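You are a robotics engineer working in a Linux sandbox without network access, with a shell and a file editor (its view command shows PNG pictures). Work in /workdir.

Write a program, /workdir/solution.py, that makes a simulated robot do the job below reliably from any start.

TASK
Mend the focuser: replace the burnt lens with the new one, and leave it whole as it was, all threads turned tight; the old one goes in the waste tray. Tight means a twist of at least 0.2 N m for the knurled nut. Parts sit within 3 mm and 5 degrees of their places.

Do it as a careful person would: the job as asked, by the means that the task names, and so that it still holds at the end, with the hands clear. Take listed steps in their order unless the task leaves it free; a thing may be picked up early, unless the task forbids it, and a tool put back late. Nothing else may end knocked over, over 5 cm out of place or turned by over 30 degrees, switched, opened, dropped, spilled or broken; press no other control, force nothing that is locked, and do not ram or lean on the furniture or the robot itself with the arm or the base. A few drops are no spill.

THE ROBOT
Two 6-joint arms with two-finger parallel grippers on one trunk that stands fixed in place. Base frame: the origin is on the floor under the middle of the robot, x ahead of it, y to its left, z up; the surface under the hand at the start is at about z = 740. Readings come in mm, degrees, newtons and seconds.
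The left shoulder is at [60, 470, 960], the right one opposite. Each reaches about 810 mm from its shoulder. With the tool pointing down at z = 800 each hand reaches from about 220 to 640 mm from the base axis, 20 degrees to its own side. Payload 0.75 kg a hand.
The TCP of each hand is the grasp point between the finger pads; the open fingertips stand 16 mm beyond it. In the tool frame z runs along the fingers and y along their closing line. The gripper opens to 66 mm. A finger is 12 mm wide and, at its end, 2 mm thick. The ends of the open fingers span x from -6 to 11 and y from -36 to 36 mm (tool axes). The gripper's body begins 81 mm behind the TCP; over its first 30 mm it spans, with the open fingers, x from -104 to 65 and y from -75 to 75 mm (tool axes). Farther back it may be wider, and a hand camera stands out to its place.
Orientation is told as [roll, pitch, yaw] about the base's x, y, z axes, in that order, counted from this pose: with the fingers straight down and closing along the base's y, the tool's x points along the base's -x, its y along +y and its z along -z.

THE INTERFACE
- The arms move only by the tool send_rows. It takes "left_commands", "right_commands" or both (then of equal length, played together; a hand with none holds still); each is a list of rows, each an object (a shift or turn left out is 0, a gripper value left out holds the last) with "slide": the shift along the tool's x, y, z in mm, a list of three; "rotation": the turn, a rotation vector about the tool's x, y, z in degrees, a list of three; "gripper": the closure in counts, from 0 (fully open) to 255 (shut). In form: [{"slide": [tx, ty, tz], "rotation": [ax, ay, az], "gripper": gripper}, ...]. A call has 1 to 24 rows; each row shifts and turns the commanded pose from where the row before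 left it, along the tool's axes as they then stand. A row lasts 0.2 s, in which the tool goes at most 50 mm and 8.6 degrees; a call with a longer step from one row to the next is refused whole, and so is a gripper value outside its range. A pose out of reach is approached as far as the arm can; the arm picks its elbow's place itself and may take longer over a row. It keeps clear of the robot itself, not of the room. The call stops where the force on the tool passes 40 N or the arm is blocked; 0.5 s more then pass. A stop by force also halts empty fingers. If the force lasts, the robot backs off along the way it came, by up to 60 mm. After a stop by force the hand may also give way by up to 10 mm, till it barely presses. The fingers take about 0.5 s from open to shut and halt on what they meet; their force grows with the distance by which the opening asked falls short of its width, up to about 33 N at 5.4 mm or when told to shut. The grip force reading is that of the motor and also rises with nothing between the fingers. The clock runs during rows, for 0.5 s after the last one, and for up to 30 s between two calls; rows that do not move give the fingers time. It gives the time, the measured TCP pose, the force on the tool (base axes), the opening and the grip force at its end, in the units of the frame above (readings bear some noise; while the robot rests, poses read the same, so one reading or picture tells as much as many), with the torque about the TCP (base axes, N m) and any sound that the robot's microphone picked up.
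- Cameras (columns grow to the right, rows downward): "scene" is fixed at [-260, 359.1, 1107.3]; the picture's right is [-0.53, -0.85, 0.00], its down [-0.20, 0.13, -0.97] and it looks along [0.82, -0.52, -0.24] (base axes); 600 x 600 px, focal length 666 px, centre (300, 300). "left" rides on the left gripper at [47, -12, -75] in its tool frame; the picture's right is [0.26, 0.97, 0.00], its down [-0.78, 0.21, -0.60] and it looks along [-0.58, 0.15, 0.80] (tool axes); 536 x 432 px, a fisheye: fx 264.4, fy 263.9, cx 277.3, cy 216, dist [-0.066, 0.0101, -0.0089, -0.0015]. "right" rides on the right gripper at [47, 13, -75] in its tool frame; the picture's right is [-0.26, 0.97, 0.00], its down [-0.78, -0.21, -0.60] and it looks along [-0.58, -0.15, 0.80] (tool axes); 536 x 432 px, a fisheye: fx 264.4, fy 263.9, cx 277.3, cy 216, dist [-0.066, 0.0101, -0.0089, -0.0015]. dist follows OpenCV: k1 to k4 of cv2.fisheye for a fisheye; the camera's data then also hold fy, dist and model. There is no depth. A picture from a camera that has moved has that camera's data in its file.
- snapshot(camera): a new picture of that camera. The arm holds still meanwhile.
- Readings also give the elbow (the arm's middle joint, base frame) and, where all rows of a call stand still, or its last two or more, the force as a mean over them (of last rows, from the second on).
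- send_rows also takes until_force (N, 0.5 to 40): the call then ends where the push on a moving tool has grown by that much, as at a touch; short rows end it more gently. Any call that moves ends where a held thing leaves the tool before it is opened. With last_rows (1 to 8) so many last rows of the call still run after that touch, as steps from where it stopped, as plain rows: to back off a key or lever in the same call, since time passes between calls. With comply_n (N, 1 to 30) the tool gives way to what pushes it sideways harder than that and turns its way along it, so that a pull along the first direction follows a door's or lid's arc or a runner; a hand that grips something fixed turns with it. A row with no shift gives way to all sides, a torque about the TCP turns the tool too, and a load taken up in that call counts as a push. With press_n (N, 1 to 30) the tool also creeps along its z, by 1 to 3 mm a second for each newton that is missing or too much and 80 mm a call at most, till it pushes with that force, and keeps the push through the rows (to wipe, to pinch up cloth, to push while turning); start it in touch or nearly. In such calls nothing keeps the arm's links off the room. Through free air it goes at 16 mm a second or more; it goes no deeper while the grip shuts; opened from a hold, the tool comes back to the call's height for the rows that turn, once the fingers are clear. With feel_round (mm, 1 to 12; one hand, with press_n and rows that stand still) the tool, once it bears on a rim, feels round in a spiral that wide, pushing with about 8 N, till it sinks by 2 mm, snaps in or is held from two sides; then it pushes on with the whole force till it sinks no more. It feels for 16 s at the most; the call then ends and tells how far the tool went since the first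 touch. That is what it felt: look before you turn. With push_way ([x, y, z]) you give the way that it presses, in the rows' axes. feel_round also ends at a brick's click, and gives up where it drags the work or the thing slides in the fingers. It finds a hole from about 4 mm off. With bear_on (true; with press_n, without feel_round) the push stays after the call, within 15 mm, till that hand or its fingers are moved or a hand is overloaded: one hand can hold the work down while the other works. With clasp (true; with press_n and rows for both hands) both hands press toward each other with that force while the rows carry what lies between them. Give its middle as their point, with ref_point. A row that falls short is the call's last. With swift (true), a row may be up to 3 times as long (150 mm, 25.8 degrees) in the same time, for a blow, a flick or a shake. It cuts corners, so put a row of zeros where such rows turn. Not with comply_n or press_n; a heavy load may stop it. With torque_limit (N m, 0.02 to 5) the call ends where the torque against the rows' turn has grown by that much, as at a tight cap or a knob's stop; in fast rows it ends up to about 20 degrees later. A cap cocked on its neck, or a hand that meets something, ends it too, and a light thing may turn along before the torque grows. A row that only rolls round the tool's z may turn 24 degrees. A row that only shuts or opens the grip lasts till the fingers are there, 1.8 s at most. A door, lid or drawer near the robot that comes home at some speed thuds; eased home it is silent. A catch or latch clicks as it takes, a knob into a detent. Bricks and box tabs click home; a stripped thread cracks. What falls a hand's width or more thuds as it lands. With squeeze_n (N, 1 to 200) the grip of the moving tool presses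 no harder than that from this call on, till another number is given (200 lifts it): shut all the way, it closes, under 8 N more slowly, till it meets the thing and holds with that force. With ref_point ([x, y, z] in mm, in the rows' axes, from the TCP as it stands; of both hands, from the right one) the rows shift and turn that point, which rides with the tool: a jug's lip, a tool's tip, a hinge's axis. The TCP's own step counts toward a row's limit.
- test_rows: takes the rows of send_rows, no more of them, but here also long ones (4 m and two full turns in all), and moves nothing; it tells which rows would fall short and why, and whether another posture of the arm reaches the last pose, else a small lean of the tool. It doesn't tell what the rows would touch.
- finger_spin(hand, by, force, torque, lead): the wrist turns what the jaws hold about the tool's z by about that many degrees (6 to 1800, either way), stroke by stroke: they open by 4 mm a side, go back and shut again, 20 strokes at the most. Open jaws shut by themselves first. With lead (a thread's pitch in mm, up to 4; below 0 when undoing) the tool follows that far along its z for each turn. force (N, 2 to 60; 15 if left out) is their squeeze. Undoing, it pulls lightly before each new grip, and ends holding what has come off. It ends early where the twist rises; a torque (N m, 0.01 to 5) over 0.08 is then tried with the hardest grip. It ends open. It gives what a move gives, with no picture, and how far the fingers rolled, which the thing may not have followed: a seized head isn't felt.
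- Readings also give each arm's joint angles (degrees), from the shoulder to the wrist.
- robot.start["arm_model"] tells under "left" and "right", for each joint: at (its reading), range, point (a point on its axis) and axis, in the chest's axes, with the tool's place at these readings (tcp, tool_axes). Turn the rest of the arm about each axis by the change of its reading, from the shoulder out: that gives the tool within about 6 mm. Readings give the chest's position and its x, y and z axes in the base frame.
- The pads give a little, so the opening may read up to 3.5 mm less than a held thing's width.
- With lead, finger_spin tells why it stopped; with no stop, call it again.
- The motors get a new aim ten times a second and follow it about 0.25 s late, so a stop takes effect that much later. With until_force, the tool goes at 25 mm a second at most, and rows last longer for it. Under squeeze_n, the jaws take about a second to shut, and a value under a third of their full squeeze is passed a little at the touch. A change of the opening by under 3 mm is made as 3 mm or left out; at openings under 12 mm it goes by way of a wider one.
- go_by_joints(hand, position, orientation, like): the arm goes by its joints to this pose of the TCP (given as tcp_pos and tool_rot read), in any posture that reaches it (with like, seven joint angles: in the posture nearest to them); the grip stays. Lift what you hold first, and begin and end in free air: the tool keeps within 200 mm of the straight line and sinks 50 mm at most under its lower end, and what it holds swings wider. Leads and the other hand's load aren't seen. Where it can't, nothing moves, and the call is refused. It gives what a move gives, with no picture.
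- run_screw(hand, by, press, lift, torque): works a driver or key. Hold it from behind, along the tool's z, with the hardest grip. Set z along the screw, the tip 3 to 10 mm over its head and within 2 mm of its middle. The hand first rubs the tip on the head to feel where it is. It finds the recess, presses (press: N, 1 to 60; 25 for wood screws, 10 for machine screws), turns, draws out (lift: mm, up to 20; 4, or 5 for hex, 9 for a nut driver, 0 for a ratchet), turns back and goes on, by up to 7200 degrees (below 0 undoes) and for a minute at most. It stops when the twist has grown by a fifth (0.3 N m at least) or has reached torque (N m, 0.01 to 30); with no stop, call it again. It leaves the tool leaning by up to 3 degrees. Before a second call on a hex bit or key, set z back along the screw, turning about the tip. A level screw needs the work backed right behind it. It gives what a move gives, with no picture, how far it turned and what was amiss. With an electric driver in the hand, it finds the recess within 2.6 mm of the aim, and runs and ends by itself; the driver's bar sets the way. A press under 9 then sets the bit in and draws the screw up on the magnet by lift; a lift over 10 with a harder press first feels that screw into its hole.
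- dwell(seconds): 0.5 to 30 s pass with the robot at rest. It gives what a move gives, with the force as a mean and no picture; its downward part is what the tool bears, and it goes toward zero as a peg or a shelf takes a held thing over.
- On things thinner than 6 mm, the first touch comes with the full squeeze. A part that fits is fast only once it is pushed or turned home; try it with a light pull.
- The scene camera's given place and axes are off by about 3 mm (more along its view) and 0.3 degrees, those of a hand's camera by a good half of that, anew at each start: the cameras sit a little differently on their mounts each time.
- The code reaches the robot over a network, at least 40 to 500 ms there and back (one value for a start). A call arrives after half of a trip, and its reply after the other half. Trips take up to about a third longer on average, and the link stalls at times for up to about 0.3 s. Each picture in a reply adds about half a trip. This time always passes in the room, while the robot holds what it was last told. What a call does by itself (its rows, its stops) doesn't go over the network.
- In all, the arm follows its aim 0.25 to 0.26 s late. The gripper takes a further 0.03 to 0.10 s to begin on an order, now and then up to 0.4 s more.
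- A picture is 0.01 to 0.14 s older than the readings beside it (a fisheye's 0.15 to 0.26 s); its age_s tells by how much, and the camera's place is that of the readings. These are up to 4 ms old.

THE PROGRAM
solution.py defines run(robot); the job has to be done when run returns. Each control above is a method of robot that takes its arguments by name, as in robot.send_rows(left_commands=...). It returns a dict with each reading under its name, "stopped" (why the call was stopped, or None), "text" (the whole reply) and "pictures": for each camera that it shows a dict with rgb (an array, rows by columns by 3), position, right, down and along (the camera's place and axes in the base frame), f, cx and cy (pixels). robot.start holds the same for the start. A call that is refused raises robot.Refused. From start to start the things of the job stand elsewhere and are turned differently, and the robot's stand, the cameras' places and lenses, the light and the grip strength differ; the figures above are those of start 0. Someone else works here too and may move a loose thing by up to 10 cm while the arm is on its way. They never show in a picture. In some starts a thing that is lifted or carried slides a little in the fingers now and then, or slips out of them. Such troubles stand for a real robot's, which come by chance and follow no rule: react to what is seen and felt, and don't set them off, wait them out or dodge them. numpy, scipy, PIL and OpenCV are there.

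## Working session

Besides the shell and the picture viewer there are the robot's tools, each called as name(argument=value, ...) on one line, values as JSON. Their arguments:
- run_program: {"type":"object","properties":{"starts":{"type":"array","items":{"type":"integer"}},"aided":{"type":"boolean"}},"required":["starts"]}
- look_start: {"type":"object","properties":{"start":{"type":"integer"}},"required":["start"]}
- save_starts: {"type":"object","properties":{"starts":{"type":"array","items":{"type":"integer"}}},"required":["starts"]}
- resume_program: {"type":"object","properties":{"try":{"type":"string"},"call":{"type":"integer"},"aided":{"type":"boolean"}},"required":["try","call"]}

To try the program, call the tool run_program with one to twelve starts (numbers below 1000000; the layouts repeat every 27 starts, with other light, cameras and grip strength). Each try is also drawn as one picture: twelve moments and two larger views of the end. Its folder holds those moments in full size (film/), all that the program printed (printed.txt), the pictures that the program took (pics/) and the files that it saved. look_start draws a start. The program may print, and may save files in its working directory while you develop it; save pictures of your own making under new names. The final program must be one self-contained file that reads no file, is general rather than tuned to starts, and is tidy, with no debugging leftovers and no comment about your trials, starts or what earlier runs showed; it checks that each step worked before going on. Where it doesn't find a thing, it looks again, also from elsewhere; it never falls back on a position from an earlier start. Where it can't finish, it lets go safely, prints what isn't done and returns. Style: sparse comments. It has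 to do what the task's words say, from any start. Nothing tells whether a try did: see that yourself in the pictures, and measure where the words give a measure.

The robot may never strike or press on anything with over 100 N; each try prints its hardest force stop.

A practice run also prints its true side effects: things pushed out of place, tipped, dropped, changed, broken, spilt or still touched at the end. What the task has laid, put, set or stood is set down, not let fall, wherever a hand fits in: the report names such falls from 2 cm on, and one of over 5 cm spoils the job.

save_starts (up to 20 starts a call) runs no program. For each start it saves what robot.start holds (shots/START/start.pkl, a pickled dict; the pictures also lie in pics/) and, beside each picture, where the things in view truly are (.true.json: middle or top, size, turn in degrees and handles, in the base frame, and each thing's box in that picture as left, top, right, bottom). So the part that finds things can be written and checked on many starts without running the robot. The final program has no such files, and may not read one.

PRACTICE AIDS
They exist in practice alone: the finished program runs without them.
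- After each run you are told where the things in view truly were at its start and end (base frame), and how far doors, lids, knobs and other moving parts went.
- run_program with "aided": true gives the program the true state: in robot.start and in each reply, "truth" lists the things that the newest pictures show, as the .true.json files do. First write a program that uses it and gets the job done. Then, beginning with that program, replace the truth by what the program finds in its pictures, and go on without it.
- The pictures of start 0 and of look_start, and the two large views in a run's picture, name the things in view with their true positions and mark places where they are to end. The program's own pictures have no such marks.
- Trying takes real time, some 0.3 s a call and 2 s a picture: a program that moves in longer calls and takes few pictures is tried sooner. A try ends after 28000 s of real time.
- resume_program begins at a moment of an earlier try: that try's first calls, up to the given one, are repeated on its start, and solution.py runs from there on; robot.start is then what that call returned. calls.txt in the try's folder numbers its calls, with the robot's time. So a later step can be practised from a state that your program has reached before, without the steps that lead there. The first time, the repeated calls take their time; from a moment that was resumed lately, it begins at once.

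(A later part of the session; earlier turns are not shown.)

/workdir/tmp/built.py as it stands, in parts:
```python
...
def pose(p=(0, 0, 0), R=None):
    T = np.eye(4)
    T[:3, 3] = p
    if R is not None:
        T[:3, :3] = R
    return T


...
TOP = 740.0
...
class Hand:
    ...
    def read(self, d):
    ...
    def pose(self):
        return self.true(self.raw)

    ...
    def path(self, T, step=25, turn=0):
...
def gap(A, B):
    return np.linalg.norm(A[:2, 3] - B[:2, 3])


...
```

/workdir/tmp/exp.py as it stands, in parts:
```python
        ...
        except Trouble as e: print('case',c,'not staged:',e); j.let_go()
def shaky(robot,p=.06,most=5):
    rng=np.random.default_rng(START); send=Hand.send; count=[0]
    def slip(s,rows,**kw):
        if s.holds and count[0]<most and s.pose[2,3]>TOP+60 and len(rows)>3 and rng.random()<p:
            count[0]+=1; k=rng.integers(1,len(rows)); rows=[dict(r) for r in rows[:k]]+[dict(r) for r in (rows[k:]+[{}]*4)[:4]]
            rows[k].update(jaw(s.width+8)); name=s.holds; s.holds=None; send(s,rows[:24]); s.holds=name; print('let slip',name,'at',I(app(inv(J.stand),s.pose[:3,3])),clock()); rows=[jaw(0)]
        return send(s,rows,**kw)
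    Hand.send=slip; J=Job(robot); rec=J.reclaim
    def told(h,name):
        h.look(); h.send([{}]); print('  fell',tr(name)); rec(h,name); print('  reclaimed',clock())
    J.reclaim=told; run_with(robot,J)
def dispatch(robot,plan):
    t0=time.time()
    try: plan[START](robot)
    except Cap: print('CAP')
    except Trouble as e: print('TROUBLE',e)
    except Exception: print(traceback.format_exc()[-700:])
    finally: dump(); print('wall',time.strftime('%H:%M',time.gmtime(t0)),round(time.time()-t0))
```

```bash
cd /workdir; ls runs | grep -E "start(0|15|16|17|27|42|43|44)$" | tr '\n' ' '; for r in $(ls runs | grep -E "start(0|15|16|17)$" | tail -22); do echo "== $r"; tail -9 runs/$r/printed.txt | cut -c1-170; done
```

```text
014_start0 014_start15 014_start17 015_start0 015_start15 016_start0 016_start15 016_start17 017_start0 018_start0 018_start15 018_start17 019_start16 020_start16 022_start0 022_start17 023_start0 023_start17 024_start16 025_start0 026_start0 027_start0 027_start16 028_start0 028_start15 029_start27 030_start42 030_start43 030_start44 034_start16 035_start0 035_start16 036_start0 037_start15 037_start16 037_start17 038_start0 038_start16 039_start0 039_start16 040_start0 040_start16 040_start17 041_start0 041_start16 041_start17 042_start16 042_start17 043_start16 043_start17 044_start15 044_start16 044_start17 045_start15 045_start16 045_start17 048_start0 048_start15 048_start16 048_start17 049_start15 049_start16 049_start17 050_start0 050_start15 050_start16 050_start27 050_start42 052_start0 == 041_start17
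shove 48 -13 20 (345, -20, 0) met True [-1 -2 -9] S424,-131 y-40 z2 t[0 3] L[89 33 -1] y-48 top23 t6
  32 9 [-12  -5   1] [-4  6  4]  S423,-128 y-37 z1 t[0 2] L[89 33 1] y-47 top24 t5
  40 9 [-10  -4   1] [-5  6  2]  S423,-128 y-37 z1 t[0 2] L[88 34 1] y-47 top24 t5
after S423,-128 y-37 z1 t[0 2] L[88 35 1] y-46 top24 t5
shove 50 12 200 (0, 0, 0) met False [-2  0 -2] S423,-127 y-37 z1 t[0 2] L[86 37 1] y-42 top24 t5
  16 9 [5 3 6] [-3  8 -2] STOP40STOP40STOP40 S402,-129 y-43 z1 t[0 2] L[85 38 1] y-40 top24 t6
  32 2 [10  4  2] [-5  6  2] STOP40STOP40 S390,-131 y-43 z1 t[0 2] L[84 39 1] y-39 top24 t6
  39 2 [6 2 2] [ 0  5 -6] STOP40STOP40 S383,-131 y-43 z1 t[0 2] L[83 39 1] y-38 top24 t6
after S383,-129 y-42 z1 t[0 2] L[83 40 1] y-38 top24 t6
== 042_start16
  11 [-1 -1  2] S424,-101 y-6 z0 t[0 0] L[92 30 1] y-49 top19 t3
  12 [-1 -1  2] S424,-101 y-6 z0 t[0 0] L[92 30 1] y-49 top19 t3
  13 [-1  0  1] S424,-101 y-6 z0 t[0 0] L[92 30 1] y-49 top19 t3
  14 [-1 -1  2] S424,-101 y-6 z0 t[0 0] L[92 30 1] y-49 top19 t3
  15 [-2 -1  2] S424,-101 y-6 z0 t[0 0] L[92 30 1] y-49 top19 t3
  16 [-1 -1  2] S424,-101 y-6 z0 t[0 0] L[92 30 1] y-49 top19 t3
  17 [-2 -1  1] S424,-101 y-6 z0 t[0 0] L[92 30 1] y-49 top19 t3
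  18 [-1 -1  2] S424,-101 y-6 z0 t[0 0] L[92 30 1] y-49 top19 t3
  19 [-1 -1  2] S424,-101 y-6 z0 t[0 0] L[92 30 1] y-49 top19 t3
== 042_start17
  11 [-2  2  1] S510,-175 y-17 z1 t[0 1] L[79 55 2] y-30 top25 t5
  12 [-3  3  0] S510,-175 y-17 z1 t[0 1] L[79 55 1] y-30 top25 t5
  13 [-3  1  1] S510,-175 y-17 z1 t[0 1] L[79 57 1] y-30 top25 t5
  14 [-3  2  0] S510,-175 y-17 z1 t[0 1] L[80 58 2] y-30 top25 t5
  15 [-1  3 -5] S509,-175 y-16 z1 t[0 1] L[80 59 2] y-31 top25 t5
  16 [-2  3 -4] S509,-176 y-16 z1 t[0 1] L[80 60 2] y-31 top25 t5
  17 [-3  2 -3] S509,-176 y-16 z1 t[0 1] L[81 60 2] y-32 top25 t5
  18 [-2  2 -1] S509,-176 y-16 z1 t[0 1] L[81 59 2] y-32 top25 t5
  19 [-6  0 -1] S509,-176 y-16 z1 t[0 1] L[81 59 2] y-32 top25 t5
== 043_start16
begin S427,-105 y-11 z0 t[0 0] L[91 29 1] y-46 top19 t3
bear (30, 0, 0) True [ 2 -1 -1]  S426,-104 y-10 z2 t[0 2] L[91 30 -2] y-48 top21 t6
  16 [ 0 -2 -3] [5 4 0] 2 42 S424,-102 y-7 z2 t[0 3] L[91 32 -1] y-50 top23 t5
  34 [ 0  1 10] [-6 -5  1] 0  S422,-101 y-4 z2 t[0 2] L[91 32 0] y-51 top23 t5
  37 [ 0  2 14] [-9 -6  2] 0  S421,-100 y-3 z1 t[0 1] L[91 32 2] y-51 top24 t5
after S421,-99 y-3 z1 t[1 1] L[89 33 0] y-49 top24 t5
bear (150, 0, 0) False [ 2  1 18]  S409,-86 y8 z1 t[0 1] L[87 37 1] y-44 top24 t5
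  2 [ 2  1 18] [-6 -5  0] 0  S407,-84 y10 z1 t[0 2] L[87 35 1] y-44 top24 t5
after S405,-83 y11 z1 t[0 2] L[87 37 2] y-43 top24 t5
== 043_start17
begin S517,-183 y-23 z0 t[0 0] L[86 29 1] y-44 top21 t5
bear (0, 0, -10) True [-1  2 -6] STOP40 S518,-183 y-21 z1 t[1 0] L[88 32 1] y-45 top21 t6
  16 [-2 -1  0] [-3 -1  1] 1 40 S520,-180 y-16 z0 t[0 0] L[88 31 3] y-46 top22 t5
  30 [-1  0 13] [-6 -4  6] 0  S519,-180 y-16 z0 t[0 0] L[88 31 1] y-46 top22 t5
after S519,-180 y-16 z0 t[0 0] L[88 31 1] y-46 top22 t5
bear (300, 0, -10) True [-3 -3 -2]  S517,-180 y-15 z3 t[0 3] L[90 33 -2] y-48 top22 t6
  16 [-1  0  7] [5 2 1] 1 40 S502,-170 y-2 z1 t[0 2] L[88 35 1] y-45 top24 t5
  23 [-1  0 12] [3 1 1] 0  S498,-165 y2 z1 t[0 2] L[87 37 2] y-44 top24 t5
after S497,-163 y3 z1 t[0 2] L[87 35 1] y-43 top24 t5
== 044_start15
begin S497,-287 y-86 z0 t[0 1] L[68 65 2] y11 top24 t6
held S496,-287 y-86 z0 t[0 0] L[69 65 3] y8 top23 t5
-10: 74,64,0 y-8 | -2: 74,64,2 y-9 | 9: 73,65,2 y-8
-6: 73,64,2 y-8 | -2: 74,64,1 y-8 | 12: 74,63,2 y-9
-7: 73,64,2 y-8 | -3: 73,65,2 y-8 | 13: 73,64,2 y-8
-6: 74,65,3 y-8 | -2: 74,65,2 y-8 | 14: 73,64,2 y-8
-5: 74,64,3 y-9 | -1: 74,64,3 y-9 | 12: 73,64,2 y-7
-7: 74,64,3 y-9 | -6: 75,63,-4 y-10 | 13: 75,63,-13 y-10
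47.9 S503,-283 y-82 z6 t[2 4] L[ 75 63 -13] y-10 top16 t0
== 044_start16
-7: 91,30,2 y-48 | -3: 91,30,1 y-48 | 13: 91,30,1 y-48
-4: 91,29,2 y-49 | -3: 91,30,3 y-49 | 13: 91,30,1 y-49
-6: 91,30,1 y-50 | -3: 91,30,1 y-50 | 16: 91,30,1 y-50
-6: 91,30,1 y-50 | -3: 91,30,1 y-50 | 14: 91,30,1 y-50
-6: 91,30,1 y-50 | -2: 91,30,1 y-50 | 14: 91,29,1 y-50
-7: 91,30,1 y-50 | -1: 91,30,1 y-50 | 14: 91,29,1 y-49
-10: 91,31,1 y-49 | -1: 91,31,1 y-49 | 16: 91,30,2 y-48
-6: 91,31,1 y-48 | -1: 91,31,1 y-48 | 14: 91,30,2 y-48
47.4 S424,-106 y-12 z0 t[0 0] L[91 30 2] y-48 top19 t3
== 044_start17
-8: 88,32,2 y-46 | -3: 89,33,2 y-46 | 12: 90,31,3 y-47
-7: 90,32,3 y-46 | -2: 89,33,1 y-46 | 13: 90,32,2 y-46
-5: 90,32,3 y-46 | -1: 90,32,2 y-46 | 13: 89,31,1 y-46
-7: 89,31,2 y-47 | -3: 89,31,2 y-47 | 14: 90,32,2 y-46
-6: 89,30,2 y-47 | -3: 89,30,2 y-47 | 14: 89,31,1 y-46
-6: 89,32,2 y-47 | -2: 89,31,2 y-47 | 14: 89,31,1 y-46
-8: 89,32,2 y-46 | -3: 89,31,2 y-47 | 13: 89,30,2 y-46
-6: 88,33,2 y-46 | -3: 89,32,2 y-46 | 16: 89,30,2 y-47
47.6 S511,-183 y-22 z0 t[-1 0] L[89 30 2] y-47 top20 t3
== 045_start15
begin S497,-287 y-86 z0 t[0 1] L[68 65 2] y11 top24 t6
10 69,65,3 y8 | 74,64,2 y-9 | 74,65,2 y-9 | 74,64,-4 y-8 | 75,63,-12 y-10
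S501,-284 y-83 z6 t[2 4] L[ 75 63 -12] y-10 top16 t0
draw True [-10  -3 -18] 47.7 lens moved [-19  18   0] S481,-266 y-83 z6 t[2 4] L[ 75 64 -13] y-9 top16 t0
draw True [14 -8 -3] 47.7 lens moved [-39  31   0] S463,-251 y-84 z6 t[2 4] L[ 75 63 -13] y-10 top17 t0
end S462,-250 y-84 z6 t[2 4] L[ 75 64 -13] y-10 top16 t0
== 045_start16
after S425,-105 y-8 z0 t[0 0] L[91 30 0] y-47 top20 t3
tap (30, 0, 0) True [ 2  0 -3] [1 1 0] STOP53 S423,-104 y-5 z0 t[0 0] L[91 30 2] y-48 top21 t4
after S424,-104 y-6 z0 t[0 0] L[90 29 1] y-47 top20 t3
tap (330, 0, 0) True [ 2  0 -2] [-9 -3  5] STOP40 S420,-104 y-2 z1 t[0 1] L[92 30 2] y-49 top22 t6
after S420,-104 y-2 z0 t[0 0] L[91 29 1] y-50 top20 t3
tap (330, 0, 0) True [ 1 -1 -2] [-2  0  4]  S419,-103 y-1 z2 t[1 1] L[92 29 -1] y-49 top21 t6
after S418,-103 y-1 z0 t[0 0] L[91 30 3] y-50 top22 t5
59 91,30,2 y-50 | 91,30,1 y-51 | 91,30,1 y-51 | 91,30,1 y-51 | 91,30,1 y-51 | 92,32,1 y-49 | 83,39,1 y-38 | 79,47,2 y-30 | 79,53,2 y-29 | 80,57,2 y-30 | 79,61,2 y-29 | 80
S410,-100 y3 z1 t[0 1] L[82 58 2] y-35 top25 t5
== 045_start17
after S523,-184 y-19 z0 t[0 0] L[88 32 2] y-47 top22 t5
tap (30, 10, 0) True [ 2 -2  0] [4 2 0] STOP40 S524,-184 y-18 z1 t[0 0] L[89 33 0] y-46 top21 t6
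after S525,-184 y-17 z0 t[0 0] L[89 31 1] y-47 top22 t5
tap (30, 10, 0) True [0 0 0] [-6 -2  0] STOP40 S526,-185 y-15 z1 t[1 0] L[89 33 0] y-47 top21 t6
after S527,-185 y-15 z0 t[0 0] L[89 31 2] y-48 top22 t5
tap (30, 10, 0) True [ 0 -2  2] [-2 -1  0] STOP40 S525,-183 y-10 z2 t[0 2] L[90 31 -1] y-49 top23 t5
after S525,-183 y-10 z2 t[0 2] L[89 32 -1] y-49 top23 t5
59 89,34,1 y-49 | 82,45,3 y-33 | 80,49,2 y-29 | 80,55,2 y-31 | 80,59,3 y-31 | 80,60,2 y-32 | 80,59,2 y-33 | 81,59,2 y-32 | 81,59,2 y-33 | 81,58,1 y-33 | 82,58,2 y-34 | 83
S517,-181 y-6 z1 t[0 1] L[81 58 2] y-34 top25 t5
== 048_start0
-6 135 22t5 72,-38z4y46t10 | 5t5 73,-37z4y47t10 | 7t5 73,-37z4y47t10 | 7t5 73,-37z4y47t10
-6 180 7t5 73,-37z4y47t10 | 5t5 73,-37z4y47t10 | 7t5 73,-37z4y47t10 | 5t5 73,-37z4y47t10
-6 90 8t5 73,-37z4y47t10 | 6t5 73,-37z4y47t10 | 9t5 73,-37z4y47t10 | 8t5 73,-37z4y47t10
-6 225 9t5 73,-37z4y47t10 | 9t5 73,-37z4y47t10 | 11t5 73,-37z4y47t10 | 9xt5 73,-37z4y47t10
5 135 9xt5 73,-37z4y47t10 | 9xt5 73,-37z4y47t10 | 9xt5 73,-37z4y47t10 | 9xt5 73,-37z4y47t10
5 180 9xt5 73,-37z4y47t10 | 0xt5 73,-37z4y47t10 | 0xt5 73,-37z4y47t10 | 0xt5 73,-37z4y47t10
5 90 0xt5 73,-37z4y47t10 | 0xt5 73,-37z4y47t10 | 0xt5 73,-37z4y47t10 | 0xt5 73,-37z4y47t10
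5 225 0xt5 73,-37z4y47t10 | 0xt5 73,-37z4y47t10 | 0xt5 73,-37z4y47t10 | 0xt5 73,-37z4y47t10
TROUBLE a place is out of reach
== 048_start15
survey [S 496,-287 y-86 t0 L 68,65 z3 y11 t6]
0 [-76 -67] [S 458,-286 y-86 t2 L 73,63 z5 y-9 t6]
1 [-75 -65] [S 419,-274 y-86 t2 L 74,63 z6 y-9 t7]
2 [-74 -65] [S 380,-271 y-87 t2 L 73,63 z6 y-9 t6]
3 [-76 -67] [S 369,-263 y-87 t5 L 74,64 z0 y-11 t0]
4 [-75 -65] [S 328,-264 y-86 t4 L 73,64 z0 y-10 t0]
5 [-77 -67] [S 283,-267 y-84 t4 L 74,64 z0 y-11 t0]
TROUBLE the new lens is wedged in the base of the stand and does not come free
== 048_start16
-6 225 21t2 91,29z4y-48t4 | 17t0 89,31z1y-48t3 | 25t0 92,28z1y-49t3 | 16t0 90,30z1y-49t2
-6 270 28xt9 91,28z14y-48t10 | 7t0 90,31z1y-49t3 | 7t0 90,31z1y-49t3 | 6t0 90,31z1y-49t3
-6 180 7t0 90,31z1y-49t3 | 7t0 90,31z1y-49t3 | 7t0 90,31z1y-49t3 | 7t0 90,31z1y-49t3
-6 315 7t0 90,31z1y-49t3 | 8t0 90,31z1y-49t3 | 7t0 90,31z1y-49t3 | 10t0 90,31z1y-49t3
5 225 8t0 90,31z1y-49t3 | 8xt0 90,31z1y-49t3 | 10t0 90,31z1y-49t3 | 8xt0 90,31z1y-49t3
5 270 8xt0 90,31z1y-49t3 | 8xt0 90,31z1y-49t3 | 8xt0 90,31z1y-49t3 | 8xt0 90,31z1y-49t3
5 180 8xt0 90,31z1y-49t3 | 8xt0 90,31z1y-49t3 | 8xt0 90,31z1y-49t3 | 8xt0 90,31z1y-49t3
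5 315 8xt0 90,31z1y-49t3 | 8xt0 90,31z1y-49t3 | 8xt0 90,31z1y-49t3 | 8xt0 90,31z1y-49t3
TROUBLE a place is out of reach
== 048_start17
-6 225 21t0 89,29z2y-47t4 | 15t0 90,31z2y-46t4 | 24t0 87,31z2y-47t4 | 15t0 89,30z2y-47t4
-6 270 25t8 89,30z13y-46t10 | 8t0 89,32z2y-46t4 | 6t0 89,32z2y-46t4 | 7t0 89,32z2y-46t4
-6 180 7t0 89,32z2y-46t4 | 8t0 89,32z2y-46t4 | 6t0 89,32z2y-46t4 | 8t0 89,32z2y-46t4
-6 315 3t0 89,32z2y-46t4 | 8t0 89,32z2y-46t4 | 1t0 89,32z2y-46t4 | 8t0 89,32z2y-46t4
5 225 8t0 89,32z2y-46t4 | 10xt0 89,32z2y-46t4 | 9t0 89,32z2y-46t4 | 9xt0 89,32z2y-46t4
5 270 10xt0 89,32z2y-46t4 | 10xt0 89,32z2y-46t4 | 10xt0 89,32z2y-46t4 | 10xt0 89,32z2y-46t4
5 180 5xt0 89,32z2y-46t4 | 5xt0 89,32z2y-46t4 | 5xt0 89,32z2y-46t4 | 5xt0 89,32z2y-46t4
5 315 5xt0 89,32z2y-46t4 | 5xt0 89,32z2y-46t4 | 5xt0 89,32z2y-46t4 | 5xt0 89,32z2y-46t4
TROUBLE a place is out of reach
== 049_start15
begin S497,-287 y-86 z0 t[0 1] L[68 65 2] y11 top24 t6
at [S 452,-282 y-86 t2 L 74,65 z5 y-9 t6]
tipped -1 [16  4 -4] 47.5 [S 450,-281 y-87 t16 L 73,59 z33 y-10 t18]
t16 L 74,58 z33 y-10 t18 | t16 L 75,59 z33 y-10 t18 | t16 L 75,59 z32 y-10 t18 | t16 L 74,58 z32 y-10 t18 | t16 L 75,60 z31 y-10 t17 | t15 L 75,59 z31 y-10 t17
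down 47.4 [S 446,-282 y-86 t3 L 73,64 z8 y-9 t9]
tipped 1 [-15  -1  -5] 47.5 [S 452,-283 y-85 t7 L 73,65 z11 y-8 t11]
t6 L 73,66 z11 y-8 t11 | t5 L 73,65 z9 y-10 t10 | t5 L 75,63 z2 y-11 t2 | t5 L 74,63 z2 y-11 t2 | t4 L 74,64 z1 y-10 t1 | t4 L 73,64 z0 y-10 t0
down 48.2 [S 470,-285 y-85 t9 L 75,63 z4 y-10 t5]
wall 22:44 1945
== 049_start16
begin S427,-105 y-11 z0 t[0 0] L[91 29 1] y-46 top19 t3
at [S 411,-184 y-10 t2 L 90,31 z4 y-48 t4]
tipped -1 [11  9 -3] 47.4 [S 410,-186 y-10 t15 L 90,27 z23 y-47 t17]
t16 L 91,26 z23 y-47 t17 | t15 L 89,26 z23 y-48 t17 | t15 L 91,25 z23 y-48 t17 | t15 L 91,25 z23 y-48 t16 | t15 L 89,26 z22 y-48 t16 | t15 L 91,26 z22 y-48 t16
down 47.4 [S 408,-188 y-9 t0 L 90,30 z1 y-49 t3]
tipped 1 [-10 -12  -7] 47.4 [S 411,-182 y-9 t7 L 90,30 z7 y-48 t7]
t4 L 89,31 z5 y-49 t5 | t2 L 89,31 z3 y-49 t3 | t2 L 89,29 z3 y-50 t3 | t2 L 91,30 z3 y-49 t3 | t2 L 91,31 z2 y-49 t3 | t2 L 91,30 z2 y-49 t3
down 47.7 [S 413,-171 y-9 t5 L 91,29 z9 y-49 t7]
wall 22:44 1873
== 049_start17
begin S517,-183 y-23 z0 t[0 0] L[86 29 1] y-44 top21 t5
at [S 431,-222 y-21 t0 L 88,32 z2 y-47 t4]
tipped -1 [ 0  0 -1] 37.1 [S 413,-239 y-20 t0 L 90,32 z2 y-47 t4]
t0 L 90,32 z2 y-46 t4 | t0 L 89,32 z2 y-47 t4 | t0 L 90,32 z2 y-47 t4 | t0 L 90,32 z2 y-47 t4 | t0 L 90,31 z2 y-47 t3 | t0 L 90,32 z2 y-47 t3
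down 21.8 [S 431,-225 y-18 t0 L 89,31 z2 y-46 t3]
tipped 1 [-1  0  6] 21.8 [S 431,-225 y-18 t0 L 89,31 z2 y-46 t3]
t0 L 90,31 z1 y-46 t3 | t0 L 90,31 z1 y-46 t3 | t0 L 90,31 z1 y-46 t3 | t0 L 90,31 z1 y-46 t3 | t0 L 90,31 z1 y-46 t3 | t0 L 90,31 z1 y-46 t3
down 21.8 [S 431,-225 y-18 t0 L 90,31 z1 y-46 t3]
wall 22:44 1963
== 050_start0
survey [S 527,-256 y-89 t5 L 72,-37 z4 y46 t10]
8 [-74  38] 5.6 [S 634,-264 y-93 t5 L 73,-37 z4 y47 t10] 142.5
7 [-76  32] 5.2 [S 600,-252 y-93 t5 L 73,-36 z4 y46 t10] 355.7
6 [-80  38] 3.3 [S 649,-195 y-94 t5 L 72,-37 z4 y46 t10] 418.1
TROUBLE the stand is lost from sight
wall 23:31 1847
== 050_start15
survey [S 496,-287 y-86 t0 L 68,65 z3 y11 t6]
8 [-75 -65] 1.7 [S 480,-290 y-85 t2 L 73,66 z5 y-9 t6] 106.1
7 [-75 -65] 1.8 [S 502,-292 y-84 t2 L 73,65 z5 y-9 t6] 303.1
6 [-74 -65] 1.7 [S 491,-291 y-84 t2 L 74,64 z6 y-9 t6] 369.1
5 [-75 -64] 4.3 [S 526,-295 y-83 t5 L 74,65 z0 y-10 t0] 561.8
4 [-75 -64] 4.2 [S 480,-301 y-82 t5 L 75,64 z0 y-10 t0] 617.5
CAP
wall 23:31 3951
== 050_start16
survey [S 427,-105 y-12 t0 L 91,30 z1 y-46 t3]
8 [91 30] 0.3 [S 397,-147 y-12 t0 L 91,30 z1 y-49 t3] 125.9
7 [92 30] 0.4 [S 404,-122 y-12 t0 L 90,33 z3 y-49 t5] 323.5
6 [91 30] 0.4 [S 380,-139 y-12 t0 L 91,30 z1 y-49 t3] 397.5
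5 [92 30] 0.5 [S 387,-124 y-11 t0 L 91,31 z1 y-49 t3] 601.7
4 [92 30] 0.3 [S 391,-140 y-12 t0 L 92,31 z1 y-49 t3] 680.6
CAP
wall 23:31 4442
== 052_start0
0 [-76  36] -15 5.6 [S 589,-211 y-92 t5 L 73,-35 z4 y47 t10] 122.0
1 [-74  34] -15 5.2 [S 575,-225 y-91 t5 L 73,-36 z4 y46 t10] 343.4
2 [-74  34] -15 5.0 [S 580,-212 y-93 t5 L 73,-36 z4 y47 t10] 410.6
3 [-74  34] -15 5.2 [S 546,-206 y-93 t5 L 72,-36 z4 y47 t10] 634.6
4 [-74  36] -15 5.0 [S 588,-222 y-94 t5 L 72,-36 z4 y47 t10] 714.8
Setback: the new lens is wedged in the base of the stand and does not come free
Not done: the burnt lens is not taken out; the burnt lens is not in the waste tray; the new lens is not on the posts
wall 02:00 3834
```

```bash
cd /workdir; python3 - <<'EOF'
s=open('tmp/exp.py').read()
s=s.replace("def shaky(robot,p=.06,most=5):","def shaky(robot,p=.06,most=5,posts=False):")
s=s.replace("if s.holds and count[0]<most and s.pose[2,3]>TOP+60 and len(rows)>3 and rng.random()<p:","if s.holds and count[0]<most and s.pose[2,3]>TOP+60 and (len(rows)>1 and gap(s.pose,J.stand)<(8 if 'nut' not in s.holds else 55) and s.pose[2,3]<TOP+125 if posts else len(rows)>3) and rng.random()<p:")
open('tmp/exp.py','w').write(s)
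EOF
cat > solution.py <<'EOF'
import sys;sys.path[:0]=['/workdir/dev','/workdir/tmp']
from exp import *
plan={n:(lambda r:shaky(r,.1,3)) for n in (13,8,19,2,7,14)}
plan.update({n:(lambda r:shaky(r,.06,3,True)) for n in (4,6,10,11,22,24)})
def run(robot): dispatch(robot,plan)
EOF
python3 tools/build.py tmp/built.py
```

```text
unused: []
  unread gap in edge_points
  unread eye in edge_points
  unread side in hull_points
  unread w in hull_points
  unread nuts in stack_blocks
  unread W in tray_blocks
  unread mid in postures
  unread leans in postures
  unread level_enough in any_grasp
  unread h in choose
  unread W in choose
  unread skip in choose
  unread kw in choose
  unread M in residual
  unread W in residual
  unread W in lambda
UNDEFINED chain in lay
  unread W in lambda
  unread blocks in way_is_clear
  unread turn in way_is_clear
  unread score in take_nut
  unread turned in do_nut
2324 lines
```

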